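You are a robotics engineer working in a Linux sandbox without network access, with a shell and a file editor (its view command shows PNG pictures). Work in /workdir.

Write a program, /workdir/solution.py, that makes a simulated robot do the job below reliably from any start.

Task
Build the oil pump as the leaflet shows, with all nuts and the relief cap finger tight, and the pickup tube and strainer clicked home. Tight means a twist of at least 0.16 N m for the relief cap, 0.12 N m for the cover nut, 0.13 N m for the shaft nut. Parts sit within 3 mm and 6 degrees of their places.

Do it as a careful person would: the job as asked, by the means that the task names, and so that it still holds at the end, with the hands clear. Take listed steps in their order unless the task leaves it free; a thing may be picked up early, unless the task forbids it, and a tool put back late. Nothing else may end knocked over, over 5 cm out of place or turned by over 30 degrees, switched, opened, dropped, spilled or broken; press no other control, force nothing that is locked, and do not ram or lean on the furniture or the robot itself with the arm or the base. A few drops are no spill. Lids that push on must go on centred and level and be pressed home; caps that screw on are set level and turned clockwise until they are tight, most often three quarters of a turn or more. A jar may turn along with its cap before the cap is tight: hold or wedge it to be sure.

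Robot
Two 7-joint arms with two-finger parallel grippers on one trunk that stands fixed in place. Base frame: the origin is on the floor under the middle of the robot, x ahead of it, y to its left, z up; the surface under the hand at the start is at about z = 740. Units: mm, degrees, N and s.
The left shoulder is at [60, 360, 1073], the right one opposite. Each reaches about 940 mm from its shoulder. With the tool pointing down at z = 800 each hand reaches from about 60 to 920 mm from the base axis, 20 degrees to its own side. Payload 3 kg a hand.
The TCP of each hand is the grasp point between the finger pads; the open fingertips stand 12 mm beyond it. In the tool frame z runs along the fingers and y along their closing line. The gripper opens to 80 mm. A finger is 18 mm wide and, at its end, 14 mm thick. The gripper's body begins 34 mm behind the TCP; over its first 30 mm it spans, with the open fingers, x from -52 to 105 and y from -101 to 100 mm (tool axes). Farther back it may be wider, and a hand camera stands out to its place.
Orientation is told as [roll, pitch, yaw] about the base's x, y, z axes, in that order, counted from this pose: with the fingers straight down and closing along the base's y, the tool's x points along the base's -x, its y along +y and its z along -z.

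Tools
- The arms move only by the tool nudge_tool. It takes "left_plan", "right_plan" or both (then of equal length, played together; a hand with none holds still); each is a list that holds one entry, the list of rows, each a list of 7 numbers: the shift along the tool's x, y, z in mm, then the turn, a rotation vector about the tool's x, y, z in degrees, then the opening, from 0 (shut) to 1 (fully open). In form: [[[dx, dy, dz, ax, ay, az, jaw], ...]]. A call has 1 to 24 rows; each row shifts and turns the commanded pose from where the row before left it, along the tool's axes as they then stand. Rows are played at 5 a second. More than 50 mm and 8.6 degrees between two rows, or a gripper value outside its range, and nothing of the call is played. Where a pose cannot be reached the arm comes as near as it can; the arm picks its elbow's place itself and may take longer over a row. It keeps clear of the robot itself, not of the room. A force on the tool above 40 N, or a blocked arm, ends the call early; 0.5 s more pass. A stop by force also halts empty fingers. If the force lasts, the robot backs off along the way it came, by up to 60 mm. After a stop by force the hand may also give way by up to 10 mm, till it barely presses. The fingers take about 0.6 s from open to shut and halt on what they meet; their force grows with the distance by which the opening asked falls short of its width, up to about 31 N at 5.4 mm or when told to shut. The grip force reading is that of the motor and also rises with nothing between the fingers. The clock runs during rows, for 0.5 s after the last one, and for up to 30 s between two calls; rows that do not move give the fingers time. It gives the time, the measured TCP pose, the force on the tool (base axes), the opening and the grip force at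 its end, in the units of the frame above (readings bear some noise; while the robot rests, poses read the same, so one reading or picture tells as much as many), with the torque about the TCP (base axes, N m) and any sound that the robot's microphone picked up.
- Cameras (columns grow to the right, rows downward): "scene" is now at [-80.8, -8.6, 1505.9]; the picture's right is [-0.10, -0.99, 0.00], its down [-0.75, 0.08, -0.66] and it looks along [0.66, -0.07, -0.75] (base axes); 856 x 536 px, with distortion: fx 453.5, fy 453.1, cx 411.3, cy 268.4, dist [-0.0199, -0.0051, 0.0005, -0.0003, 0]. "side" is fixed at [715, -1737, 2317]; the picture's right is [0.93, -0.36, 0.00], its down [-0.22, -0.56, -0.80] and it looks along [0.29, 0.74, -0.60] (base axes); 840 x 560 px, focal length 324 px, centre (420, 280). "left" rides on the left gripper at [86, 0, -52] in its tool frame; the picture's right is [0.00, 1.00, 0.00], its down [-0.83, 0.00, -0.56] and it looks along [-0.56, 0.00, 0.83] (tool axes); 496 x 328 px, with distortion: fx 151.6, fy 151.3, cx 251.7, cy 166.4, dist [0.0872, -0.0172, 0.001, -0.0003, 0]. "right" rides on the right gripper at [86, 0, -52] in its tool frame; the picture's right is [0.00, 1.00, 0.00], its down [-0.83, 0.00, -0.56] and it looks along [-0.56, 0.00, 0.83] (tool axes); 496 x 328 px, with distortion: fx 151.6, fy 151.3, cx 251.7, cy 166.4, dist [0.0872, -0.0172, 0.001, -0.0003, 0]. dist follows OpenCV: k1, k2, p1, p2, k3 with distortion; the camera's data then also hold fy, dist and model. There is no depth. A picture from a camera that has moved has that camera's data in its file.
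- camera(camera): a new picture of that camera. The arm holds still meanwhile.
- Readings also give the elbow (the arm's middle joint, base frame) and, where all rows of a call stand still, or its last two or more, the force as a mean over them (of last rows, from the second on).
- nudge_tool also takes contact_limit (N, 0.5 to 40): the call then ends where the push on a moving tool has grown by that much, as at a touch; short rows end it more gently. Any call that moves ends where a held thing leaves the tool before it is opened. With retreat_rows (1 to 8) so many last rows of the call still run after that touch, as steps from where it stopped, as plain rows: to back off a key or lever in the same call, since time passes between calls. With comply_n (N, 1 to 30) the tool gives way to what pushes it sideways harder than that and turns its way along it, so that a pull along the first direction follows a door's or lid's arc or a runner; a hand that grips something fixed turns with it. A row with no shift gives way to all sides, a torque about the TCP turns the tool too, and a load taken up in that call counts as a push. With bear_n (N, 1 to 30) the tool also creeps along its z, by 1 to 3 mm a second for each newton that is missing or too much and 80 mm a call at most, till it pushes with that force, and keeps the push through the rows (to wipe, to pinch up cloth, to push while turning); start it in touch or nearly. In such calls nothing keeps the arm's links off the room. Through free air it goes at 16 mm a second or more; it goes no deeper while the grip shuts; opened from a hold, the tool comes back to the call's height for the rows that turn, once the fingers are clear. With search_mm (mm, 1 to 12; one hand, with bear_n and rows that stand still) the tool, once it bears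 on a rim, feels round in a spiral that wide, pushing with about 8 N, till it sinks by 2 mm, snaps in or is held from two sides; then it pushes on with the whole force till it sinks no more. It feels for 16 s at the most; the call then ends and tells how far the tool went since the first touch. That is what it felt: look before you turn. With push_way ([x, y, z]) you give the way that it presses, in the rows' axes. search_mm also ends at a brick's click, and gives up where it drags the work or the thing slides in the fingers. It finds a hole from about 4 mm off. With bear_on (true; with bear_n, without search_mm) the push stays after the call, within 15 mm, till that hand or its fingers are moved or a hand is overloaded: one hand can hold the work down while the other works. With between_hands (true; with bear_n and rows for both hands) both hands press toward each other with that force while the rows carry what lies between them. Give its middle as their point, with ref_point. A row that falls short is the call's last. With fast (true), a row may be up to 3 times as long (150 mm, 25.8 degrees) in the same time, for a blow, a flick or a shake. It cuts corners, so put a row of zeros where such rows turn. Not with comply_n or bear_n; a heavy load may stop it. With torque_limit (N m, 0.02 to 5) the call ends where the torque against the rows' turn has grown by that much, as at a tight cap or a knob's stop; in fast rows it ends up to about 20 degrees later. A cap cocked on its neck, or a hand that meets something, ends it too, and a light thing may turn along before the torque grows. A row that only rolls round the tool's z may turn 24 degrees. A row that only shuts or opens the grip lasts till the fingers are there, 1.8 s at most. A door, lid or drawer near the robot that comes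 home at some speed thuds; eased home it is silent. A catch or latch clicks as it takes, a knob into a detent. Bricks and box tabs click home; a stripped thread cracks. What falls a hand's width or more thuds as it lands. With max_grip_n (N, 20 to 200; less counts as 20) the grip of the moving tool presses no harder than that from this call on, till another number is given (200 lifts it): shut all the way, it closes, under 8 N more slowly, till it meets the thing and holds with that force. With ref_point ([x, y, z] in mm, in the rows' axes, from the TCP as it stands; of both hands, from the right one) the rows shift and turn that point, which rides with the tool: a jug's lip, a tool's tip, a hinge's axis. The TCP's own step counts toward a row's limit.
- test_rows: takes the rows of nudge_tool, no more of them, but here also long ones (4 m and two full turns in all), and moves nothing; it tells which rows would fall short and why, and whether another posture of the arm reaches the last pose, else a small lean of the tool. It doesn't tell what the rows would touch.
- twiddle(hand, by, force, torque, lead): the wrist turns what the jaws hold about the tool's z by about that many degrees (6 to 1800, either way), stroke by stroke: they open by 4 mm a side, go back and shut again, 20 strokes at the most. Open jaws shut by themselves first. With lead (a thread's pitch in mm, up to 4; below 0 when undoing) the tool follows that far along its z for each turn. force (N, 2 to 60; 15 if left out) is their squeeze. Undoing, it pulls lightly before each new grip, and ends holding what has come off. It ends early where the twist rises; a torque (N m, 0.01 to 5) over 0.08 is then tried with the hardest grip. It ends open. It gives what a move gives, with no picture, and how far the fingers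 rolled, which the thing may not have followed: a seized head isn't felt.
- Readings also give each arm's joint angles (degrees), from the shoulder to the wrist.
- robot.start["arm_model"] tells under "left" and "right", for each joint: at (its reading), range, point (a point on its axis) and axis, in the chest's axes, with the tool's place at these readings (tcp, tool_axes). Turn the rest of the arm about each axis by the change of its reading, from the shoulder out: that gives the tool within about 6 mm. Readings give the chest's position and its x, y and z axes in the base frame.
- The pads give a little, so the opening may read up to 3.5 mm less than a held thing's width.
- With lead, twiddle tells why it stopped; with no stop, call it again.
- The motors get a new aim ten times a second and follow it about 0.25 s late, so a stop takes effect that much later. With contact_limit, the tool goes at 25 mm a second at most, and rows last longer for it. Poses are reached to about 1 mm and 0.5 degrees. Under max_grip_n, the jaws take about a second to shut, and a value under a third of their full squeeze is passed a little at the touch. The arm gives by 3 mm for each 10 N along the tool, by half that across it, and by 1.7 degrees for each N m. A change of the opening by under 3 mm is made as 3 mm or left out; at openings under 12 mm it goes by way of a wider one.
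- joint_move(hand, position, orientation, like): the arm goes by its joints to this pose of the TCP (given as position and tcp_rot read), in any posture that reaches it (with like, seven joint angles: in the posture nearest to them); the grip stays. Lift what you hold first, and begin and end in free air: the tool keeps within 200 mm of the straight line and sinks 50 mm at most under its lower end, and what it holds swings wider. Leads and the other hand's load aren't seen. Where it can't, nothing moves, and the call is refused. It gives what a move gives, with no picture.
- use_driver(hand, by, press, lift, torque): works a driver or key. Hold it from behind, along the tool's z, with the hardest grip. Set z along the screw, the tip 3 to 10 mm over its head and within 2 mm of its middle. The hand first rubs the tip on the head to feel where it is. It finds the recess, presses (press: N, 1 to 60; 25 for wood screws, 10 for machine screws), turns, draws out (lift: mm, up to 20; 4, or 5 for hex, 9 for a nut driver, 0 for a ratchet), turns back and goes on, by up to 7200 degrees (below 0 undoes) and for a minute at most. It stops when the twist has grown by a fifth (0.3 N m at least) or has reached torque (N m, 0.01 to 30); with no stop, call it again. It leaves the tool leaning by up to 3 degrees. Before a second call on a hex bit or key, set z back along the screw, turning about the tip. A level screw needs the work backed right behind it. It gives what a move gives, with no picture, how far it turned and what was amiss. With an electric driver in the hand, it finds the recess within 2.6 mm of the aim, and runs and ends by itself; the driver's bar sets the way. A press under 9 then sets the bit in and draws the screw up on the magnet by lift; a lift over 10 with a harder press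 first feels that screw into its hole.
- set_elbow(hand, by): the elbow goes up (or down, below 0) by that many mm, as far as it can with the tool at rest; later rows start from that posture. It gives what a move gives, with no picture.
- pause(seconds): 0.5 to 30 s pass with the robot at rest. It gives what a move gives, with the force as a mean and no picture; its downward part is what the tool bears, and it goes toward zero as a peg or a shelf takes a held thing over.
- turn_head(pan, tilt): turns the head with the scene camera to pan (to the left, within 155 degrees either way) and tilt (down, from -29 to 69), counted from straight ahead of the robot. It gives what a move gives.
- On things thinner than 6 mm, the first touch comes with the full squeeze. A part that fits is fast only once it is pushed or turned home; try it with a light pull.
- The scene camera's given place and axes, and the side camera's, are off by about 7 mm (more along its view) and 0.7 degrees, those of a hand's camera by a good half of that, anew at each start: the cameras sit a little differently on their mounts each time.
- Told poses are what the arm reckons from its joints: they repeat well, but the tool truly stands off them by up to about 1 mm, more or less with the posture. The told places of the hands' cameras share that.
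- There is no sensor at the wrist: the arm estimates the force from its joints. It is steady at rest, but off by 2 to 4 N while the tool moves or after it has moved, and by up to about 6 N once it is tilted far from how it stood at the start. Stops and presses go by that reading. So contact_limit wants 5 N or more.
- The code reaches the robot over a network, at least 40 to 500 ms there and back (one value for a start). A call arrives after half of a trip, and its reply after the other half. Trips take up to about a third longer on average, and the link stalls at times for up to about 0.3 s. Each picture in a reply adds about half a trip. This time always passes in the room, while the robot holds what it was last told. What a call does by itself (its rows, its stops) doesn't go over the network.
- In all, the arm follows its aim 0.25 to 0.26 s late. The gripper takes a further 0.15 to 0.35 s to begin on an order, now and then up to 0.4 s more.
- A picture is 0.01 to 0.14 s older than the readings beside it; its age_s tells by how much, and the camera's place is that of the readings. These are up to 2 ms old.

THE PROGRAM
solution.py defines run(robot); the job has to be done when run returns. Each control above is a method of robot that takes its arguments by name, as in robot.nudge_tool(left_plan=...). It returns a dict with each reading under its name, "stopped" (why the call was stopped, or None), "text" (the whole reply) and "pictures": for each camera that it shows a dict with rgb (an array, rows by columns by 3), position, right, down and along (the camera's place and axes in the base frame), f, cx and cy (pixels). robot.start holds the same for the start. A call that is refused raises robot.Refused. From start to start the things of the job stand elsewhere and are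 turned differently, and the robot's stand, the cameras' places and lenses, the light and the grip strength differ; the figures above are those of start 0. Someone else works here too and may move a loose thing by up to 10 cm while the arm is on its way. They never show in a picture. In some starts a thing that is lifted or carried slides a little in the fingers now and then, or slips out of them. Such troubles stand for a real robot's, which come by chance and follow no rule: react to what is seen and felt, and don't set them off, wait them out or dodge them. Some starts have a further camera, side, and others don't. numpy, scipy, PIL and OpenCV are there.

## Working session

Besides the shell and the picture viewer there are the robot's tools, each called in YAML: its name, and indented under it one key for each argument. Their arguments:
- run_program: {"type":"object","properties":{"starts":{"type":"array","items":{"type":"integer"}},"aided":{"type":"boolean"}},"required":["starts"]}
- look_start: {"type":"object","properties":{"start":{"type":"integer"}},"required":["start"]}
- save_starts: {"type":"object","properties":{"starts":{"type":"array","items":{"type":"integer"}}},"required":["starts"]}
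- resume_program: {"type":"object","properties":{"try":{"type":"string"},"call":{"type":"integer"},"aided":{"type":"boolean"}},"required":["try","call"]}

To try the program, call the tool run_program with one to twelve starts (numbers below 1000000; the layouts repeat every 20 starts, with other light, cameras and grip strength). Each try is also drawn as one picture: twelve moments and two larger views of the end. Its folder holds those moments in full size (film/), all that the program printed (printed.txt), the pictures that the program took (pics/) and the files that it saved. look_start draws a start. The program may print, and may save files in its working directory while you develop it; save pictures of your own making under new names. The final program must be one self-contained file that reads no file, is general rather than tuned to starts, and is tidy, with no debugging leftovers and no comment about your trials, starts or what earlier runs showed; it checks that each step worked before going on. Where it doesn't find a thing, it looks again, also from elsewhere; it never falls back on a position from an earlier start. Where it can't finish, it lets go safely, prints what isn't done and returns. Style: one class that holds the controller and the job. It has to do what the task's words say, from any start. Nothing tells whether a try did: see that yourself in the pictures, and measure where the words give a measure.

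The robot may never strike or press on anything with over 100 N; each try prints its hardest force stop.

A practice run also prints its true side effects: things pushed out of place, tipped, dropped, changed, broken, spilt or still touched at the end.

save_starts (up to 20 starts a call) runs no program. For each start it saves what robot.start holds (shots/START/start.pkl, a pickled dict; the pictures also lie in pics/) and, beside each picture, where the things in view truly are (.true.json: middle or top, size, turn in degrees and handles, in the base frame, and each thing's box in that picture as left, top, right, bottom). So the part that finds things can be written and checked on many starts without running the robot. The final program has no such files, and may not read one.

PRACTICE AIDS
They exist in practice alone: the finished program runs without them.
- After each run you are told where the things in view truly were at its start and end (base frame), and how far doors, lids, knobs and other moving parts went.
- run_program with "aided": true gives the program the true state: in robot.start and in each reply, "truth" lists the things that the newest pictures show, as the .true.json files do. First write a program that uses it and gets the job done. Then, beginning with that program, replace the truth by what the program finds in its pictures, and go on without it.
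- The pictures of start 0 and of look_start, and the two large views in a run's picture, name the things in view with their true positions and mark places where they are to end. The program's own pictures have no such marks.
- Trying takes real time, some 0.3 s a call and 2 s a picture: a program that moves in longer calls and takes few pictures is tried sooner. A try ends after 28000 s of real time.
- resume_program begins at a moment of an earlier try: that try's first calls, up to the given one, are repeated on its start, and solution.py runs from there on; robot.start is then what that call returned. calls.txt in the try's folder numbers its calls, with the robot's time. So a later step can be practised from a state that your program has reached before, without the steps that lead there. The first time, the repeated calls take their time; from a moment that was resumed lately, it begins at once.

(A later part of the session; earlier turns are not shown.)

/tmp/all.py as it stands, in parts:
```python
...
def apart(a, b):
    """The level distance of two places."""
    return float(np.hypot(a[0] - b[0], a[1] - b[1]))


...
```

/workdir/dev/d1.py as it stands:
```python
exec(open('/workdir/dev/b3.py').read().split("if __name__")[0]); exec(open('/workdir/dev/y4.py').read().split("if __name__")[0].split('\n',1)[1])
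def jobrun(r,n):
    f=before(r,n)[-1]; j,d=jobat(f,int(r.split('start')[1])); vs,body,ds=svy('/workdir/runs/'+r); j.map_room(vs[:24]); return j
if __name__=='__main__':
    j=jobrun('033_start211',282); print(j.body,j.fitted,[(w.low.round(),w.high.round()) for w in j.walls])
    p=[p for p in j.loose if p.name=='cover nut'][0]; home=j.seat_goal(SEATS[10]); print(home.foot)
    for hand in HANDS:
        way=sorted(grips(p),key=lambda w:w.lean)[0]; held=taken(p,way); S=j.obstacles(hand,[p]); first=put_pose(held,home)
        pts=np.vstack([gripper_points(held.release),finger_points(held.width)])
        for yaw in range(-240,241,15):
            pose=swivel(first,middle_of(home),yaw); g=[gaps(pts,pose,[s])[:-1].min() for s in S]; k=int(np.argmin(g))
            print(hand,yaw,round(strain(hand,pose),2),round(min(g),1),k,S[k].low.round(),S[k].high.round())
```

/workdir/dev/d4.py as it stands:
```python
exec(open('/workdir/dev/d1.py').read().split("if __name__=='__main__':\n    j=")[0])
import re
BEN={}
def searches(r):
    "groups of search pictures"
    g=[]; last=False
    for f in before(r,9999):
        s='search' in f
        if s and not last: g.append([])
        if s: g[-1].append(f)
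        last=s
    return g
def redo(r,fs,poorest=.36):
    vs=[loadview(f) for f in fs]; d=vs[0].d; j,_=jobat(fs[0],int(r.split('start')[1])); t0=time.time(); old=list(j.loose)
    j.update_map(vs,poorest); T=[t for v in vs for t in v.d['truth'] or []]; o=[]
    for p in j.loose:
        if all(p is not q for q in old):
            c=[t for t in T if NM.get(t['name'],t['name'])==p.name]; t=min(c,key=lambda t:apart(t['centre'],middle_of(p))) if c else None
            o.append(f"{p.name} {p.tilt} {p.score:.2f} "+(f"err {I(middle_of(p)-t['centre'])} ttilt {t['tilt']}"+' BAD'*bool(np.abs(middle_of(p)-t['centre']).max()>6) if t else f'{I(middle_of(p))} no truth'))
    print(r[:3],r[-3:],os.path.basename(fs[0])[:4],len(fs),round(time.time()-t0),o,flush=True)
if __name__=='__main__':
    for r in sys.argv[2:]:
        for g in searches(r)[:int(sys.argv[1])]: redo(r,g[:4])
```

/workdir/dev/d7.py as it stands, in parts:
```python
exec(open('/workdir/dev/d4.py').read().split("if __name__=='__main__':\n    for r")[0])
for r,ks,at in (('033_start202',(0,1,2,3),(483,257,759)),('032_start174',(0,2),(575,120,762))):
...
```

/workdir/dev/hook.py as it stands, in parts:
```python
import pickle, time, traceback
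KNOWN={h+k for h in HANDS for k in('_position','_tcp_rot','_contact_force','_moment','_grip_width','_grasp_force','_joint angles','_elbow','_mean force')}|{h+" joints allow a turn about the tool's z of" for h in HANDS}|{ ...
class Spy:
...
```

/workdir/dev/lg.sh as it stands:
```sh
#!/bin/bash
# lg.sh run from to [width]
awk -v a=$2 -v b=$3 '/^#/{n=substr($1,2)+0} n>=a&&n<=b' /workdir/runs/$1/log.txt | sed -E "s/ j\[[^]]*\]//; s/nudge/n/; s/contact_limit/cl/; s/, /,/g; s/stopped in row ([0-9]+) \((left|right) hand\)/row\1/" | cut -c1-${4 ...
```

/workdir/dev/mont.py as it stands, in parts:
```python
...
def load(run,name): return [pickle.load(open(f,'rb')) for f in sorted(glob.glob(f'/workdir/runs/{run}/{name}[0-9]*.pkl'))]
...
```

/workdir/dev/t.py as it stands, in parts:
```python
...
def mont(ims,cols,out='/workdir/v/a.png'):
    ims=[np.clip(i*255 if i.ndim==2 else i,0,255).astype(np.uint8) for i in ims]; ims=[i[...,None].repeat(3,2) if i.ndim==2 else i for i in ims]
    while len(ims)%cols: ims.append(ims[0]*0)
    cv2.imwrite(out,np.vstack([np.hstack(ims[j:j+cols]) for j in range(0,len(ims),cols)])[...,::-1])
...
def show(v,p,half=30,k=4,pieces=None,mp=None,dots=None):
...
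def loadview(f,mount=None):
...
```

run_program:
  starts: [207,211,202,212,213,214,215,216,217,218,219,227]
  aided: true

```text
start 207: the program ran to its end; ended at 1707 s after 806 calls; force stops 0; side effects: none; picture: runs/034_start207/film.png
truly, at the start (base frame, mm): oil pump body middle [492.0, -110.0, 772.0], turned -90.0 degrees; dowel middle [589.0, 225.0, 765.0], turned -82.0 degrees; dowel middle [596.0, 176.0, 765.0], turned -82.0 degrees; long-shaft gear middle [439.0, 102.0, 790.0], turned -157.0 degrees; short-shaft gear middle [336.0, -38.0, 773.0], turned -5.0 degrees; relief plunger middle [598.0, -224.0, 753.0], turned 159.0 degrees; relief spring middle [600.0, -296.0, 758.0], turned -106.0 degrees; pump cover middle [417.0, -332.0, 752.0], turned -78.0 degrees; flanged bush middle [365.0, 19.0, 752.0], turned 108.0 degrees; flanged bush middle [483.0, 24.0, 752.0], turned 149.0 degrees; drive gear middle [634.0, -114.0, 750.0], turned 161.0 degrees; relief cap middle [377.0, -126.0, 755.0], turned -142.0 degrees; cover nut middle [542.0, -306.0, 745.0], turned -144.0 degrees; cover nut middle [384.0, -190.0, 745.0], turned 83.0 degrees; cover nut middle [530.0, -601.0, 745.0], turned -110.0 degrees; cover nut middle [533.0, -438.0, 745.0], turned 103.0 degrees
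truly, at the end (base frame, mm): oil pump body middle [490.0, -109.0, 772.0], turned -91.0 degrees; dowel middle [491.0, -32.0, 775.0], turned -61.0 degrees; dowel middle [481.0, -140.0, 775.0], turned -23.0 degrees; long-shaft gear middle [490.0, -69.0, 795.0], turned -41.0 degrees; short-shaft gear middle [489.0, -104.0, 778.0], turned -124.0 degrees; pump cover middle [490.0, -86.0, 792.0], turned -91.0 degrees; flanged bush middle [490.0, -104.0, 799.0], turned 101.0 degrees; drive gear middle [490.0, -69.0, 822.0], turned -46.0 degrees; relief cap middle [489.0, -183.0, 796.0], turned -111.0 degrees; cover nut middle [528.0, -144.0, 796.0], turned -147.0 degrees; cover nut middle [451.0, -29.0, 796.0], turned 62.0 degrees; cover nut middle [450.0, -143.0, 796.0], turned -113.0 degrees; cover nut middle [529.0, -30.0, 796.0], turned 68.0 degrees; shaft nut middle [490.0, -69.0, 837.0], turned 161.0 degrees; pickup tube middle [523.0, -101.0, 832.0], turned -71.0 degrees; strainer middle [523.0, -101.0, 870.0], turned -36.0 degrees
survey t120 n19 []
drive gear: it did not go in
  #651 recover right
  #652 set down drive gear 0.0 
  #747 set down tube 77.1 
  #803 proud strainer 1.5
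The pump is built.
feels dowel bush drive gear!629 drive gear!651 tube strainer
end t1707 cpu103 calls806

start 211: the program ran to its end; ended at 2018 s after 847 calls; force stops 0; side effects: none; picture: runs/034_start211/film.png
truly, at the start (base frame, mm): oil pump body middle [685.0, -114.0, 772.0], turned -78.0 degrees; dowel middle [581.0, 221.0, 765.0], turned -95.0 degrees; dowel middle [576.0, 171.0, 765.0], turned -95.0 degrees; long-shaft gear middle [437.0, 215.0, 790.0], turned -99.0 degrees; short-shaft gear middle [567.0, -114.0, 773.0], turned 112.0 degrees; relief plunger middle [505.0, 227.0, 753.0], turned 97.0 degrees; relief spring middle [768.0, 150.0, 758.0], turned 97.0 degrees; pump cover middle [704.0, -494.0, 752.0], turned 42.0 degrees; flanged bush middle [459.0, -41.0, 752.0], turned 21.0 degrees; flanged bush middle [409.0, -89.0, 752.0], turned 7.0 degrees; drive gear middle [567.0, -309.0, 750.0], turned -160.0 degrees; relief cap middle [438.0, 95.0, 755.0], turned 0.0 degrees; cover nut middle [478.0, -128.0, 745.0], turned 153.0 degrees; cover nut middle [742.0, -286.0, 745.0], turned -120.0 degrees; cover nut middle [687.0, -258.0, 745.0], turned -88.0 degrees; cover nut middle [642.0, -245.0, 745.0], turned -84.0 degrees
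truly, at the end (base frame, mm): oil pump body middle [684.0, -115.0, 772.0], turned -78.0 degrees; dowel middle [682.0, -147.0, 775.0], turned -80.0 degrees; long-shaft gear middle [676.0, -74.0, 795.0], turned -158.0 degrees; pump cover middle [679.0, -92.0, 792.0], turned -78.0 degrees; flanged bush middle [683.0, -110.0, 799.0], turned 8.0 degrees; drive gear middle [676.0, -74.0, 822.0], turned -160.0 degrees; relief cap middle [699.0, -187.0, 796.0], turned 22.0 degrees; cover nut middle [729.0, -140.0, 796.0], turned 131.0 degrees; cover nut middle [630.0, -44.0, 796.0], turned 151.0 degrees; cover nut middle [706.0, -28.0, 796.0], turned -160.0 degrees; cover nut middle [653.0, -156.0, 796.0], turned -99.0 degrees; shaft nut middle [676.0, -74.0, 838.0], turned 123.0 degrees; pickup tube middle [714.0, -100.0, 832.0], turned 134.0 degrees; strainer middle [714.0, -100.0, 870.0], turned -35.0 degrees
survey t133 n19 []
  #98 SLID dowel tool [0.3, -0.1, 5.8] tilt 0
dowel: it did not go in
  #112 recover right
  #113 set down dowel 0.0 
  #191 set down spring 0.0 
  #387 set down cover nut 0.0 
cover nut: it slipped out of the fingers
  #400 recover left
  #401 search [560, -80, 842]
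   found [('cover nut', [555, -81, 746], 0, 0.84)]
cover nut: it slipped out of the fingers
  #420 recover left
  #421 search [585, -74, 852]
   found [('cover nut', [581, -76, 746], 0, 0.82)]
  #437 set down cover nut 0.0 
shaft nut: it slipped out of the fingers
  #689 recover right
  #690 search [590, -153, 858]
   found [('shaft nut', [600, -136, 746], 0, 0.87)]
  #747 set down tube 77.1 
tube: it slipped out of the fingers
  #761 recover left
  #761 search [444, -86, 910]
   found [('tube', [463, -93, 759], 77.1, 0.75)]
tube: it slipped out of the fingers
  #780 recover left
  #780 search [441, -97, 950]
   found [('tube', [477, -90, 759], 77.1, 0.77)]
  #845 proud strainer 1.3
The pump is built.
feels dowel!102 dowel!104 dowel!106 dowel!108 dowel!110 dowel!112 plunger spring cap bush strainer
end t2018 cpu151 calls847

start 202: the program ran to its end; ended at 1404 s after 785 calls; force stops 0; side effects: lube plug is still touched; picture: runs/034_start202/film.png
truly, at the start (base frame, mm): oil pump body middle [578.0, -57.0, 772.0], turned -92.0 degrees; dowel middle [480.0, 239.0, 765.0], turned -83.0 degrees; dowel middle [486.0, 189.0, 765.0], turned -83.0 degrees; long-shaft gear middle [370.0, 129.0, 790.0], turned 1.0 degrees; short-shaft gear middle [397.0, 205.0, 773.0], turned -147.0 degrees; relief plunger middle [341.0, 304.0, 753.0], turned 160.0 degrees; relief spring middle [310.0, 157.0, 758.0], turned -25.0 degrees; pump cover middle [594.0, -380.0, 752.0], turned 36.0 degrees; flanged bush middle [700.0, 288.0, 752.0], turned 92.0 degrees; flanged bush middle [636.0, 160.0, 752.0], turned -61.0 degrees; drive gear middle [503.0, -591.0, 750.0], turned 141.0 degrees; relief cap middle [289.0, 265.0, 755.0], turned 61.0 degrees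; cover nut middle [433.0, -44.0, 745.0], turned 18.0 degrees; cover nut middle [340.0, -390.0, 745.0], turned -176.0 degrees; cover nut middle [316.0, -293.0, 745.0], turned 31.0 degrees; cover nut middle [285.0, -528.0, 745.0], turned -94.0 degrees
truly, at the end (base frame, mm): oil pump body middle [573.0, -58.0, 772.0], turned -95.0 degrees; dowel middle [561.0, -88.0, 775.0], turned -95.0 degrees; dowel middle [580.0, 19.0, 775.0], turned -72.0 degrees; long-shaft gear middle [577.0, -17.0, 795.0], turned -4.0 degrees; short-shaft gear middle [574.0, -53.0, 778.0], turned -169.0 degrees; relief spring middle [566.0, -132.0, 788.0], turned -4.0 degrees; pump cover middle [594.0, -380.0, 752.0], turned 36.0 degrees; flanged bush middle [700.0, 288.0, 752.0], turned 92.0 degrees; flanged bush middle [636.0, 160.0, 752.0], turned -61.0 degrees; drive gear middle [503.0, -591.0, 750.0], turned 141.0 degrees; relief cap middle [340.0, -546.0, 996.0], turned -88.0 degrees; cover nut middle [433.0, -44.0, 745.0], turned 18.0 degrees; cover nut middle [340.0, -390.0, 745.0], turned -176.0 degrees; cover nut middle [316.0, -293.0, 745.0], turned 31.0 degrees; cover nut middle [285.0, -528.0, 745.0], turned -94.0 degrees; shaft nut middle [637.0, -252.0, 745.0], turned 38.0 degrees
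survey t136 n19 []
relief cap: it slipped out of the fingers
  #187 recover right
  #188 search [335, 228, 846]
   found [('relief cap', [267, 215, 756], 0, 0.81)]
  #202 hover doubt relief cap
  #207 hover doubt relief cap
  #211 SLID relief cap tool [-0.2, -0.2, 0.2] tilt 180
relief cap: it did not go in
  #225 recover right
  #226 set down relief cap 0.0 
  #237 set down relief cap 108 
  #241 search [450, -170, 758]
   found [('relief cap', [447, -183, 756], 0, 0.67)]
relief cap: the fingers did not close on it
  #260 recover right
  #261 search [446, -182, 756]
   found [('relief cap', [448, -183, 756], 0, 0.61)]
relief cap: the fingers did not close on it
  #320 recover right
  #321 search [447, -181, 756]
   found [('relief cap', [449, -181, 756], 0, 0.67)]
  #383 hover doubt relief cap
  #389 set down relief cap 0.0 ROUGH
  #397 hover doubt relief cap
relief cap: the fingers did not close on it
  #404 recover right
  #405 search [448, -168, 756]
   found [('relief cap', [445, -169, 756], 0, 0.69)]
  #420 hover doubt relief cap
  #424 hover doubt relief cap
relief cap: the fingers did not close on it
  #427 recover right
  #428 search [447, -167, 756]
   found [('relief cap', [449, -168, 756], 0, 0.6)]
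  #487 hover doubt relief cap
relief cap: it is no longer where it was seen
  #489 recover right
  #490 search [448, -168, 756]
   found [('relief cap', [423, -97, 756], 0, 0.69)]
  #545 hover doubt relief cap
  #550 hover doubt relief cap
relief cap: the fingers did not close on it
  #553 recover right
  #554 search [423, -97, 756]
   found [('relief cap', [423, -97, 756], 0, 0.65)]
  #609 hover doubt relief cap
  #614 hover doubt relief cap
relief cap: the fingers did not close on it
  #617 recover right
  #618 search [424, -97, 756]
   found [('relief cap', [425, -99, 756], 0, 0.57)]
  #677 set down relief cap 0.0 ROUGH
  #687 hover doubt relief cap
  #691 hover doubt relief cap
  #695 SLID relief cap tool [-0.1, 0.5, -0.1] tilt 91
relief cap: it has come off its thread
  #708 recover right
  #710 take again relief cap
relief cap: it is not in its place
  #715 recover right
  #717 search [566, -133, 805]
   found []
relief cap: it was not found
  #783 recover right
Not fitted: relief cap, cover, bush, bush, cover nut, cover nut, cover nut, cover nut, drive gear, shaft nut, tube, strainer
feels relief cap!215 cap relief cap!219 relief cap!221 relief cap!223 cap relief cap!699 relief cap!701 cap cap
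end t1404 cpu138 calls785

start 212: the program ran to its end; ended at 1617 s after 692 calls; force stops 0; side effects: none; picture: runs/034_start212/film.png
truly, at the start (base frame, mm): oil pump body middle [510.0, -193.0, 772.0], turned -90.0 degrees; dowel middle [471.0, 114.0, 765.0], turned -99.0 degrees; dowel middle [464.0, 65.0, 765.0], turned -99.0 degrees; long-shaft gear middle [410.0, 208.0, 790.0], turned -101.0 degrees; short-shaft gear middle [613.0, -81.0, 773.0], turned -77.0 degrees; relief plunger middle [474.0, 180.0, 753.0], turned -45.0 degrees; relief spring middle [522.0, 210.0, 758.0], turned 150.0 degrees; pump cover middle [667.0, -257.0, 752.0], turned 91.0 degrees; flanged bush middle [378.0, 144.0, 752.0], turned -155.0 degrees; flanged bush middle [636.0, 118.0, 752.0], turned 172.0 degrees; drive gear middle [653.0, -459.0, 750.0], turned -24.0 degrees; relief cap middle [401.0, -280.0, 755.0], turned -11.0 degrees; cover nut middle [416.0, -339.0, 745.0], turned -128.0 degrees; cover nut middle [386.0, -213.0, 745.0], turned -125.0 degrees; cover nut middle [572.0, -419.0, 745.0], turned 133.0 degrees; cover nut middle [572.0, -533.0, 745.0], turned -64.0 degrees
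truly, at the end (base frame, mm): oil pump body middle [509.0, -192.0, 772.0], turned -89.0 degrees; dowel middle [500.0, -223.0, 775.0], turned -83.0 degrees; dowel middle [508.0, -115.0, 775.0], turned -116.0 degrees; long-shaft gear middle [508.0, -151.0, 795.0], turned -164.0 degrees; short-shaft gear middle [508.0, -187.0, 778.0], turned -32.0 degrees; pump cover middle [508.0, -170.0, 792.0], turned -89.0 degrees; flanged bush middle [508.0, -187.0, 799.0], turned 172.0 degrees; drive gear middle [508.0, -152.0, 822.0], turned -168.0 degrees; relief cap middle [510.0, -266.0, 796.0], turned 131.0 degrees; cover nut middle [470.0, -227.0, 796.0], turned -173.0 degrees; cover nut middle [468.0, -113.0, 796.0], turned -161.0 degrees; cover nut middle [548.0, -225.0, 796.0], turned 152.0 degrees; cover nut middle [546.0, -111.0, 796.0], turned -52.0 degrees; shaft nut middle [508.0, -151.0, 837.0], turned 142.0 degrees; pickup tube middle [542.0, -184.0, 832.0], turned 114.0 degrees; strainer middle [542.0, -184.0, 870.0], turned -82.0 degrees
survey t131 n19 []
  #145 SLID plunger tool [0.6, 0.9, 0.3] tilt 3
  #175 SLID relief cap tool [-0.1, 0.3, 2.7] tilt 4
  #210 hover doubt cover
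  #690 proud strainer 1.4
The pump is built.
feels plunger cap cover tube
end t1617 cpu91 calls692

start 213: the program ran to its end; ended at 1759 s after 777 calls; force stops 0; side effects: none; picture: runs/034_start213/film.png
truly, at the start (base frame, mm): oil pump body middle [610.0, 7.0, 772.0], turned -90.0 degrees; dowel middle [638.0, 355.0, 765.0], turned -90.0 degrees; dowel middle [638.0, 305.0, 765.0], turned -90.0 degrees; long-shaft gear middle [578.0, 134.0, 790.0], turned 86.0 degrees; short-shaft gear middle [777.0, 295.0, 773.0], turned -74.0 degrees; relief plunger middle [754.0, -23.0, 753.0], turned 47.0 degrees; relief spring middle [739.0, 140.0, 758.0], turned -75.0 degrees; pump cover middle [744.0, -195.0, 752.0], turned 57.0 degrees; flanged bush middle [497.0, 274.0, 752.0], turned -146.0 degrees; flanged bush middle [748.0, 435.0, 752.0], turned 102.0 degrees; drive gear middle [520.0, -178.0, 750.0], turned -94.0 degrees; relief cap middle [494.0, 95.0, 755.0], turned 16.0 degrees; cover nut middle [473.0, -391.0, 745.0], turned -111.0 degrees; cover nut middle [708.0, -38.0, 745.0], turned 109.0 degrees; cover nut middle [476.0, -12.0, 745.0], turned 51.0 degrees; cover nut middle [513.0, -82.0, 745.0], turned 40.0 degrees
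truly, at the end (base frame, mm): oil pump body middle [609.0, 6.0, 772.0], turned -90.0 degrees; dowel middle [600.0, -25.0, 775.0], turned -90.0 degrees; pump cover middle [610.0, 28.0, 792.0], turned -91.0 degrees; flanged bush middle [609.0, 10.0, 799.0], turned 123.0 degrees; drive gear middle [609.0, 46.0, 822.0], turned -131.0 degrees; relief cap middle [609.0, -68.0, 796.0], turned 129.0 degrees; cover nut middle [648.0, -29.0, 796.0], turned -86.0 degrees; cover nut middle [570.0, -28.0, 796.0], turned 9.0 degrees; cover nut middle [571.0, 86.0, 796.0], turned 19.0 degrees; cover nut middle [649.0, 85.0, 796.0], turned -112.0 degrees; shaft nut middle [609.0, 46.0, 837.0], turned -178.0 degrees; pickup tube middle [642.0, 13.0, 832.0], turned -168.0 degrees; strainer middle [642.0, 13.0, 870.0], turned 6.0 degrees; turbine shaft middle [510.0, -800.0, 836.0], turned -90.0 degrees; shaft stand middle [510.0, -800.0, 750.0], turned -90.0 degrees
  #70 search False
   found [('long gear', [578, 133, 790], 0, 0.47)]
survey t220 n19 []
dowel: it slipped out of the fingers
  #129 recover left
  #129 search [616, 173, 906]
   found [('dowel', [620, 201, 775], 0, 0.61)]
  #143 hover doubt dowel
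  #147 hover doubt dowel
  #167 SLID dowel tool [2.4, -1.3, -0.3] tilt 1
  #216 SLID plunger tool [-0.1, -0.5, -0.9] tilt 3
  #293 proud cover 1.4
  #316 hover doubt bush
bush: it is no longer where it was seen
  #318 recover left
  #319 search [749, 434, 752]
   found [('bush', [802, 355, 752], 0, 0.77)]
  #775 proud strainer 1.2
The pump is built.
feels cap bush nut nut nut tube strainer
end t1759 cpu195 calls777

start 214: the program ran to its end; ended at 1538 s after 736 calls; force stops 1, the hardest at 40 N; side effects: none; picture: runs/034_start214/film.png
truly, at the start (base frame, mm): oil pump body middle [521.0, -60.0, 772.0], turned -87.0 degrees; dowel middle [585.0, 280.0, 765.0], turned -95.0 degrees; dowel middle [581.0, 231.0, 765.0], turned -95.0 degrees; long-shaft gear middle [663.0, -33.0, 790.0], turned -74.0 degrees; short-shaft gear middle [732.0, -76.0, 773.0], turned -118.0 degrees; relief plunger middle [610.0, -250.0, 753.0], turned 174.0 degrees; relief spring middle [571.0, -191.0, 758.0], turned 177.0 degrees; pump cover middle [711.0, -440.0, 752.0], turned -175.0 degrees; flanged bush middle [469.0, 205.0, 752.0], turned -39.0 degrees; flanged bush middle [777.0, 164.0, 752.0], turned -170.0 degrees; drive gear middle [679.0, -284.0, 750.0], turned 119.0 degrees; relief cap middle [617.0, -171.0, 755.0], turned -99.0 degrees; cover nut middle [499.0, -367.0, 745.0], turned 82.0 degrees; cover nut middle [475.0, -251.0, 745.0], turned 150.0 degrees; cover nut middle [522.0, -411.0, 745.0], turned 65.0 degrees; cover nut middle [413.0, -207.0, 745.0], turned -141.0 degrees
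truly, at the end (base frame, mm): oil pump body middle [520.0, -61.0, 772.0], turned -88.0 degrees; dowel middle [512.0, -92.0, 775.0], turned -3.0 degrees; pump cover middle [519.0, -38.0, 792.0], turned -88.0 degrees; flanged bush middle [520.0, -56.0, 799.0], turned 174.0 degrees; drive gear middle [518.0, -20.0, 822.0], turned -2.0 degrees; relief cap middle [523.0, -135.0, 796.0], turned -48.0 degrees; cover nut middle [556.0, 21.0, 796.0], turned 11.0 degrees; cover nut middle [560.0, -93.0, 796.0], turned 157.0 degrees; cover nut middle [483.0, -96.0, 796.0], turned 72.0 degrees; cover nut middle [478.0, 18.0, 796.0], turned -158.0 degrees; shaft nut middle [519.0, -20.0, 837.0], turned 128.0 degrees; pickup tube middle [552.0, -51.0, 832.0], turned -34.0 degrees; strainer middle [552.0, -51.0, 870.0], turned 23.0 degrees; turbine shaft middle [460.0, -900.0, 836.0], turned -90.0 degrees; shaft stand middle [460.0, -900.0, 750.0], turned -90.0 degrees
survey t113 n19 []
  #78 set down shaft nut 0.0 
dowel: it slipped out of the fingers
  #90 recover left
  #91 search [564, 80, 875]
   found [('dowel', [564, 81, 761], 0, 0.79)]
  #176 SLID plunger tool [-0.6, 0.4, -0.0] tilt 4
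  #280 SLID bush tool [-0.3, 0.0, 2.8] tilt 2
  #667 set down tube 77.1 
  #681 set down tube 77.1 
The pump is built.
feels bush tube
end t1538 cpu132 calls736

start 215: the program ran to its end; ended at 1517 s after 702 calls; force stops 1, the hardest at 40 N; side effects: none; picture: runs/034_start215/film.png
truly, at the start (base frame, mm): oil pump body middle [537.0, 42.0, 772.0], turned -87.0 degrees; dowel middle [591.0, 371.0, 765.0], turned -89.0 degrees; dowel middle [592.0, 321.0, 765.0], turned -89.0 degrees; long-shaft gear middle [817.0, 348.0, 790.0], turned -75.0 degrees; short-shaft gear middle [719.0, 127.0, 773.0], turned 85.0 degrees; relief plunger middle [714.0, 12.0, 753.0], turned 33.0 degrees; relief spring middle [490.0, 169.0, 758.0], turned 115.0 degrees; pump cover middle [617.0, -192.0, 752.0], turned -43.0 degrees; flanged bush middle [434.0, 325.0, 752.0], turned 97.0 degrees; flanged bush middle [471.0, 256.0, 752.0], turned 101.0 degrees; drive gear middle [397.0, 55.0, 750.0], turned -146.0 degrees; relief cap middle [646.0, 11.0, 755.0], turned 64.0 degrees; cover nut middle [681.0, -41.0, 745.0], turned 180.0 degrees; cover nut middle [397.0, -166.0, 745.0], turned 115.0 degrees; cover nut middle [635.0, -318.0, 745.0], turned 176.0 degrees; cover nut middle [592.0, -340.0, 745.0], turned -133.0 degrees
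truly, at the end (base frame, mm): oil pump body middle [535.0, 41.0, 772.0], turned -88.0 degrees; dowel middle [528.0, 10.0, 775.0], turned -85.0 degrees; long-shaft gear middle [534.0, 82.0, 795.0], turned -140.0 degrees; short-shaft gear middle [535.0, 46.0, 778.0], turned 128.0 degrees; pump cover middle [534.0, 64.0, 792.0], turned -87.0 degrees; flanged bush middle [535.0, 46.0, 799.0], turned 89.0 degrees; flanged bush middle [534.0, 82.0, 799.0], turned 104.0 degrees; drive gear middle [533.0, 81.0, 822.0], turned 35.0 degrees; relief cap middle [539.0, -33.0, 796.0], turned 73.0 degrees; cover nut middle [498.0, 5.0, 796.0], turned -170.0 degrees; cover nut middle [576.0, 9.0, 796.0], turned 94.0 degrees; cover nut middle [493.0, 119.0, 796.0], turned -39.0 degrees; cover nut middle [571.0, 123.0, 796.0], turned -170.0 degrees; shaft nut middle [534.0, 82.0, 837.0], turned -10.0 degrees; pickup tube middle [568.0, 50.0, 832.0], turned -168.0 degrees; strainer middle [568.0, 50.0, 870.0], turned 4.0 degrees
survey t115 n19 []
  #578 SLID drive gear tool [-2.4, -0.2, 0.3] tilt 0
  #700 proud strainer 1.5
The pump is built.
feels plunger nut nut
end t1517 cpu98 calls702

start 216: the program ran to its end; ended at 1760 s after 740 calls; force stops 0; side effects: none; picture: runs/034_start216/film.png
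truly, at the start (base frame, mm): oil pump body middle [696.0, -112.0, 772.0], turned 92.0 degrees; dowel middle [643.0, 334.0, 765.0], turned -90.0 degrees; dowel middle [643.0, 284.0, 765.0], turned -90.0 degrees; long-shaft gear middle [711.0, 106.0, 790.0], turned 7.0 degrees; short-shaft gear middle [634.0, 98.0, 773.0], turned -165.0 degrees; relief plunger middle [551.0, 246.0, 753.0], turned -146.0 degrees; relief spring middle [757.0, 35.0, 758.0], turned 71.0 degrees; pump cover middle [697.0, -351.0, 752.0], turned -167.0 degrees; flanged bush middle [808.0, 237.0, 752.0], turned -74.0 degrees; flanged bush middle [484.0, 304.0, 752.0], turned 36.0 degrees; drive gear middle [582.0, -199.0, 750.0], turned -78.0 degrees; relief cap middle [502.0, -60.0, 755.0], turned -68.0 degrees; cover nut middle [461.0, -145.0, 745.0], turned -133.0 degrees; cover nut middle [469.0, 77.0, 745.0], turned -140.0 degrees; cover nut middle [590.0, -83.0, 745.0], turned -148.0 degrees; cover nut middle [487.0, -298.0, 745.0], turned 150.0 degrees
truly, at the end (base frame, mm): oil pump body middle [695.0, -111.0, 772.0], turned 92.0 degrees; dowel middle [703.0, -79.0, 775.0], turned -86.0 degrees; short-shaft gear middle [695.0, -116.0, 778.0], turned -102.0 degrees; pump cover middle [696.0, -133.0, 792.0], turned 92.0 degrees; flanged bush middle [695.0, -116.0, 799.0], turned -2.0 degrees; drive gear middle [697.0, -152.0, 822.0], turned -18.0 degrees; relief cap middle [692.0, -37.0, 796.0], turned -49.0 degrees; cover nut middle [655.0, -78.0, 796.0], turned -145.0 degrees; cover nut middle [659.0, -192.0, 796.0], turned 115.0 degrees; cover nut middle [733.0, -76.0, 796.0], turned -110.0 degrees; cover nut middle [737.0, -190.0, 796.0], turned -158.0 degrees; shaft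 nut middle [696.0, -152.0, 837.0], turned -125.0 degrees; pickup tube middle [662.0, -120.0, 832.0], turned -81.0 degrees; strainer middle [662.0, -120.0, 870.0], turned -36.0 degrees; turbine shaft middle [510.0, -850.0, 836.0], turned -90.0 degrees; shaft stand middle [510.0, -850.0, 750.0], turned -90.0 degrees
survey t136 n19 []
  #78 set down dowel 0.0 
long gear: it slipped out of the fingers
  #143 recover right
  #144 search [724, 72, 870]
   found [('long gear', [710, 108, 790], 0, 0.62)]
tube: it slipped out of the fingers
  #678 recover right
  #679 search [510, 119, 829]
   found [('tube', [495, 97, 759], 77.1, 0.79)]
  #738 proud strainer 1.3
The pump is built.
feels gear bush nut nut tube
end t1760 cpu114 calls740

start 217: the program ran to its end; ended at 1701 s after 737 calls; force stops 2, the hardest at 40 N; side effects: none; picture: runs/034_start217/film.png
truly, at the start (base frame, mm): oil pump body middle [510.0, -21.0, 772.0], turned 71.0 degrees; dowel middle [688.0, 305.0, 765.0], turned -90.0 degrees; dowel middle [688.0, 255.0, 765.0], turned -90.0 degrees; long-shaft gear middle [672.0, 6.0, 790.0], turned 137.0 degrees; short-shaft gear middle [855.0, 188.0, 773.0], turned 107.0 degrees; relief plunger middle [484.0, 122.0, 753.0], turned 98.0 degrees; relief spring middle [803.0, -42.0, 758.0], turned -36.0 degrees; pump cover middle [763.0, -374.0, 752.0], turned -7.0 degrees; flanged bush middle [561.0, 168.0, 752.0], turned 46.0 degrees; flanged bush middle [812.0, 369.0, 752.0], turned -175.0 degrees; drive gear middle [678.0, -95.0, 750.0], turned 167.0 degrees; relief cap middle [561.0, 283.0, 755.0], turned -154.0 degrees; cover nut middle [580.0, -283.0, 745.0], turned -44.0 degrees; cover nut middle [598.0, -346.0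, 745.0], turned 62.0 degrees; cover nut middle [711.0, -168.0, 745.0], turned 72.0 degrees; cover nut middle [507.0, -492.0, 745.0], turned -110.0 degrees
truly, at the end (base frame, mm): oil pump body middle [510.0, -20.0, 772.0], turned 71.0 degrees; dowel middle [484.0, -93.0, 775.0], turned -89.0 degrees; dowel middle [528.0, 7.0, 775.0], turned -89.0 degrees; long-shaft gear middle [496.0, -58.0, 795.0], turned 81.0 degrees; short-shaft gear middle [508.0, -25.0, 778.0], turned -67.0 degrees; pump cover middle [502.0, -41.0, 792.0], turned 71.0 degrees; flanged bush middle [496.0, -59.0, 799.0], turned 38.0 degrees; flanged bush middle [508.0, -24.0, 799.0], turned -167.0 degrees; drive gear middle [496.0, -58.0, 822.0], turned 82.0 degrees; relief cap middle [534.0, 50.0, 796.0], turned -129.0 degrees; cover nut middle [484.0, 25.0, 796.0], turned -61.0 degrees; cover nut middle [521.0, -108.0, 796.0], turned 55.0 degrees; cover nut middle [558.0, 0.0, 796.0], turned 165.0 degrees; cover nut middle [447.0, -83.0, 796.0], turned -135.0 degrees; shaft nut middle [496.0, -58.0, 837.0], turned -25.0 degrees; pickup tube middle [475.0, -17.0, 832.0], turned 103.0 degrees
survey t123 n19 []
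short gear: it is no longer where it was seen
  #106 recover left
  #107 search [853, 187, 773]
   found [('short gear', [831, 237, 760], 90, 0.45)]
  #121 set down short gear 90 
  #135 set down short gear 0.0 
  #161 hover doubt long gear
  #165 hover doubt long gear
  #198 SLID spring tool [1.3, -0.8, -0.2] tilt 8
The pump is built.
feels bush nut
end t1701 cpu107 calls737

start 218: the program ran to its end; ended at 1710 s after 793 calls; force stops 1, the hardest at 40 N; side effects: none; picture: runs/034_start218/film.png
truly, at the start (base frame, mm): oil pump body middle [685.0, -206.0, 772.0], turned -19.0 degrees; dowel middle [634.0, 146.0, 765.0], turned -89.0 degrees; dowel middle [635.0, 96.0, 765.0], turned -89.0 degrees; long-shaft gear middle [785.0, 100.0, 790.0], turned -130.0 degrees; short-shaft gear middle [526.0, 195.0, 773.0], turned 27.0 degrees; relief plunger middle [485.0, -147.0, 753.0], turned 147.0 degrees; relief spring middle [498.0, -57.0, 758.0], turned -179.0 degrees; pump cover middle [725.0, -423.0, 752.0], turned 110.0 degrees; flanged bush middle [795.0, 26.0, 752.0], turned -4.0 degrees; flanged bush middle [849.0, 213.0, 752.0], turned 51.0 degrees; drive gear middle [547.0, -460.0, 750.0], turned 122.0 degrees; relief cap middle [490.0, -221.0, 755.0], turned -155.0 degrees; cover nut middle [627.0, -623.0, 745.0], turned -144.0 degrees; cover nut middle [523.0, -644.0, 745.0], turned -162.0 degrees; cover nut middle [455.0, -506.0, 745.0], turned -9.0 degrees; cover nut middle [570.0, -566.0, 745.0], turned -162.0 degrees
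truly, at the end (base frame, mm): oil pump body middle [685.0, -207.0, 772.0], turned -19.0 degrees; long-shaft gear middle [646.0, -194.0, 795.0], turned 98.0 degrees; short-shaft gear middle [680.0, -205.0, 778.0], turned 96.0 degrees; pump cover middle [663.0, -200.0, 792.0], turned -19.0 degrees; flanged bush middle [680.0, -206.0, 799.0], turned -142.0 degrees; drive gear middle [646.0, -194.0, 822.0], turned 92.0 degrees; relief cap middle [755.0, -231.0, 796.0], turned -49.0 degrees; cover nut middle [622.0, -144.0, 796.0], turned -161.0 degrees; cover nut middle [705.0, -255.0, 796.0], turned -161.0 degrees; cover nut middle [730.0, -181.0, 796.0], turned 99.0 degrees; cover nut middle [597.0, -218.0, 796.0], turned -150.0 degrees; shaft nut middle [646.0, -194.0, 837.0], turned 113.0 degrees; pickup tube middle [688.0, -173.0, 832.0], turned -143.0 degrees; strainer middle [688.0, -173.0, 870.0], turned -49.0 degrees
  #74 search [786, 101, 790]
   found [('long gear', [782, 98, 790], 0, 0.39)]
survey t235 n19 [('long gear', 0, 0.39)]
  #140 set down tube 77.1 
  #197 hover doubt long gear
  #201 hover doubt long gear
  #203 set down long gear 0.0 
  #292 set down cover 0 
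  #323 SLID bush tool [0.1, -0.2, -0.5] tilt 9
  #338 set down bush 0.0 
  #790 proud strainer 1.6
The pump is built.
feels plunger cap nut tube
end t1710 cpu191 calls793

start 219: the program ran to its end; ended at 1756 s after 766 calls; force stops 0; side effects: none; picture: runs/034_start219/film.png
truly, at the start (base frame, mm): oil pump body middle [701.0, -82.0, 772.0], turned 98.0 degrees; dowel middle [681.0, 243.0, 765.0], turned -88.0 degrees; dowel middle [682.0, 193.0, 765.0], turned -88.0 degrees; long-shaft gear middle [553.0, 4.0, 790.0], turned 50.0 degrees; short-shaft gear middle [821.0, 88.0, 773.0], turned -104.0 degrees; relief plunger middle [618.0, 70.0, 753.0], turned -130.0 degrees; relief spring middle [604.0, -78.0, 758.0], turned 169.0 degrees; pump cover middle [800.0, -417.0, 752.0], turned -64.0 degrees; flanged bush middle [843.0, 336.0, 752.0], turned 17.0 degrees; flanged bush middle [597.0, 207.0, 752.0], turned 18.0 degrees; drive gear middle [561.0, -251.0, 750.0], turned 2.0 degrees; relief cap middle [831.0, 234.0, 755.0], turned 68.0 degrees; cover nut middle [560.0, -89.0, 745.0], turned 159.0 degrees; cover nut middle [821.0, -144.0, 745.0], turned 101.0 degrees; cover nut middle [547.0, -516.0, 745.0], turned -129.0 degrees; cover nut middle [665.0, -332.0, 745.0], turned -11.0 degrees
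truly, at the end (base frame, mm): oil pump body middle [700.0, -82.0, 772.0], turned 98.0 degrees; dowel middle [711.0, -158.0, 775.0], turned -75.0 degrees; dowel middle [705.0, -50.0, 775.0], turned -92.0 degrees; long-shaft gear middle [706.0, -122.0, 795.0], turned 32.0 degrees; short-shaft gear middle [701.0, -87.0, 778.0], turned -109.0 degrees; pump cover middle [704.0, -105.0, 792.0], turned 98.0 degrees; flanged bush middle [701.0, -87.0, 799.0], turned 45.0 degrees; flanged bush middle [706.0, -122.0, 799.0], turned -5.0 degrees; drive gear middle [706.0, -122.0, 822.0], turned 30.0 degrees; relief cap middle [690.0, -8.0, 796.0], turned 78.0 degrees; cover nut middle [734.0, -42.0, 796.0], turned 75.0 degrees; cover nut middle [657.0, -53.0, 796.0], turned -139.0 degrees; cover nut middle [673.0, -166.0, 796.0], turned -164.0 degrees; cover nut middle [750.0, -155.0, 796.0], turned 87.0 degrees; shaft nut middle [706.0, -122.0, 837.0], turned -41.0 degrees; pickup tube middle [669.0, -95.0, 832.0], turned -60.0 degrees
survey t118 n19 []
  #77 set down cover nut 0.0 
  #88 set down dowel 0.0 
  #135 SLID short gear tool [-1.2, 0.1, 0.5] tilt 8
short gear: it did not go in
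  #149 recover left
  #150 set down short gear 0.0 
  #536 set down cover nut 0.0 
  #708 set down tube 77.1 
  #763 proud strainer 1.6
The pump is built.
feels gear short gear!141 short gear!143 short gear!145 short gear!147 short gear!149 cover nut
end t1756 cpu150 calls766

start 227: the program ran to its end; ended at 1696 s after 700 calls; force stops 1, the hardest at 40 N; side effects: none; picture: runs/034_start227/film.png
truly, at the start (base frame, mm): oil pump body middle [492.0, -110.0, 772.0], turned -90.0 degrees; dowel middle [589.0, 225.0, 765.0], turned -82.0 degrees; dowel middle [596.0, 176.0, 765.0], turned -82.0 degrees; long-shaft gear middle [439.0, 102.0, 790.0], turned -157.0 degrees; short-shaft gear middle [336.0, -38.0, 773.0], turned -5.0 degrees; relief plunger middle [598.0, -224.0, 753.0], turned 159.0 degrees; relief spring middle [600.0, -296.0, 758.0], turned -106.0 degrees; pump cover middle [417.0, -332.0, 752.0], turned -78.0 degrees; flanged bush middle [365.0, 19.0, 752.0], turned 108.0 degrees; flanged bush middle [483.0, 25.0, 752.0], turned 149.0 degrees; drive gear middle [634.0, -114.0, 750.0], turned 161.0 degrees; relief cap middle [377.0, -126.0, 755.0], turned -142.0 degrees; cover nut middle [542.0, -306.0, 745.0], turned -144.0 degrees; cover nut middle [384.0, -190.0, 745.0], turned 83.0 degrees; cover nut middle [530.0, -601.0, 745.0], turned -110.0 degrees; cover nut middle [533.0, -438.0, 745.0], turned 103.0 degrees
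truly, at the end (base frame, mm): oil pump body middle [492.0, -110.0, 772.0], turned -90.0 degrees; dowel middle [492.0, -33.0, 775.0], turned -63.0 degrees; dowel middle [483.0, -141.0, 775.0], turned -23.0 degrees; short-shaft gear middle [492.0, -105.0, 778.0], turned 35.0 degrees; pump cover middle [492.0, -86.0, 792.0], turned -90.0 degrees; flanged bush middle [491.0, -105.0, 799.0], turned 99.0 degrees; drive gear middle [492.0, -69.0, 822.0], turned -25.0 degrees; relief cap middle [491.0, -184.0, 796.0], turned -111.0 degrees; cover nut middle [531.0, -144.0, 796.0], turned -160.0 degrees; cover nut middle [453.0, -30.0, 796.0], turned 79.0 degrees; cover nut middle [453.0, -144.0, 796.0], turned -111.0 degrees; cover nut middle [531.0, -30.0, 796.0], turned 70.0 degrees; shaft nut middle [492.0, -69.0, 837.0], turned -174.0 degrees; pickup tube middle [525.0, -102.0, 832.0], turned -68.0 degrees; strainer middle [525.0, -102.0, 870.0], turned -31.0 degrees; tray middle [680.0, 670.0, 757.0], turned -90.0 degrees
survey t143 n19 []
  #248 SLID bush tool [-2.2, 0.2, 0.1] tilt 0
  #489 SLID cover nut tool [-0.2, 0.4, 2.7] tilt 0
  #643 set down tube 77.1 
  #698 proud strainer 1.3
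The pump is built.
feels nut tube strainer
end t1696 cpu155 calls700
```

```bash
cd /workdir; cat > dev/d8.py <<'EOF'
exec(open('/workdir/dev/d4.py').read().split("if __name__=='__main__':\n    for r")[0])
ims=[]; CAP=[]
for r in sorted(glob.glob('/workdir/runs/03[0-4]_*')):
    for f in sorted(glob.glob(r+'/*nadir_relief-cap.pkl')):
        d=pickle.load(open(f,'rb')); T=[t for t in d['truth'] or [] if t['name']=='relief cap']
        if T and apart(T[0]['centre'],d['position'])<70: CAP.append((f,T[0]))
pickle.dump(CAP,open('/tmp/cap.pkl','wb'))
print(len(CAP),[t['tilt'] for f,t in CAP if t['tilt']>3])
sel=[c for c in CAP if c[1]['tilt']>3]; sel=sel[::max(len(sel)//12,1)][:12]+[c for c in CAP if c[1]['tilt']<=3][::8][:6]
for f,t in sel:
    v=loadview(f); im=show(v,np.array(t['centre']),50,2.4).copy(); cv2.putText(im,f"{f.split('/')[-2][-3:]} {os.path.basename(f)[:4]} t{t['tilt']}",(4,14),0,.5,(255,255,0)); ims.append(im)
mont(ims,6)
EOF
python dev/d8.py; dev/lg.sh 034_start202 706 718 150
```

```text
86 [180, 180, 180, 90, 90, 180, 180, 180, 90, 90, 90, 90, 90, 90, 90, 90, 90, 90, 90, 90, 90, 90, 90, 90]
#706 t1290.8 n5 r [596.8,-150.0,807.5] [-0.6,-0.7,158.1] F[-1.3,-0.6,-0.7] M-0.2 w20.8 g34 {'cl': 7}  
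#707 t1293.6 n11 r [598.4,-153.0,806.8] [-0.1,-0.1,37.7] F[4.3,-8.2,2.1] M0.01 w20.1 g33   
#708 t1298.6 n14 r [597.6,-151.6,810.3] [0.3,0.0,37.8] F[-0.5,-2.1,-0.8] M-0.04 w20.5 g34 {'torque_limit': 0.6}  
#709 t1299.5 n1 r [597.6,-151.1,810.4] [0.2,0.0,38.0] F[-0.2,-2.3,-0.7] M-0.11 w31.6 g0   
#710 t1301.3 n6 r [597.1,-151.0,854.9] [0.2,0.0,38.0] F[-0.2,-2.4,-1.2] M-0.09 w31.6 g0   
> FIT relief cap 6
#711 t1305.5 n17 r [541.6,-20.2,857.9] [0.2,-0.2,158.4] F[-1.9,-1.5,-1.3] M0.13 w31.6 g0   
#712 camera right body
> body [575.6,-35.9,264.6] [-0.6,1.2,-359.6]
#713 t1307.2 n5 r [566.4,-133.4,842.7] [-0.2,0.1,159.3] F[-0.2,-0.8,-3.3] M-0.01 w42.5 g0   
#714 t1309.0 n10 r [566.6,-133.6,823.9] [0.0,0.0,159.3] F[0.3,-1.0,-1.4] M0.01 w42.5 g0 {'cl': 7} row7: touch ["stopped in row 7 (right hand): the for
#715 t1310.2 n1 r [565.5,-140.5,824.6] [0.6,-0.2,159.4] F[-7.1,-17.4,3.5] M0.05 w20.1 g34   
#716 t1312.0 n1 r [565.4,-141.9,824.7] [0.6,-0.2,159.4] F[-0.3,-0.2,-1.7] M-0.04 w31.3 g0   
#717 t1313.8 n6 r [566.5,-133.7,868.4] [0.1,0.1,159.4] F[1.6,-2.0,-0.8] M-0.04 w31.3 g0   
> FIT relief cap 6
#718 t1318.4 n20 r [502.6,-213.3,929.5] [0.2,0.2,0.2] F[-0.5,-0.5,-2.5] M-0.03 w20.1 g34   
```

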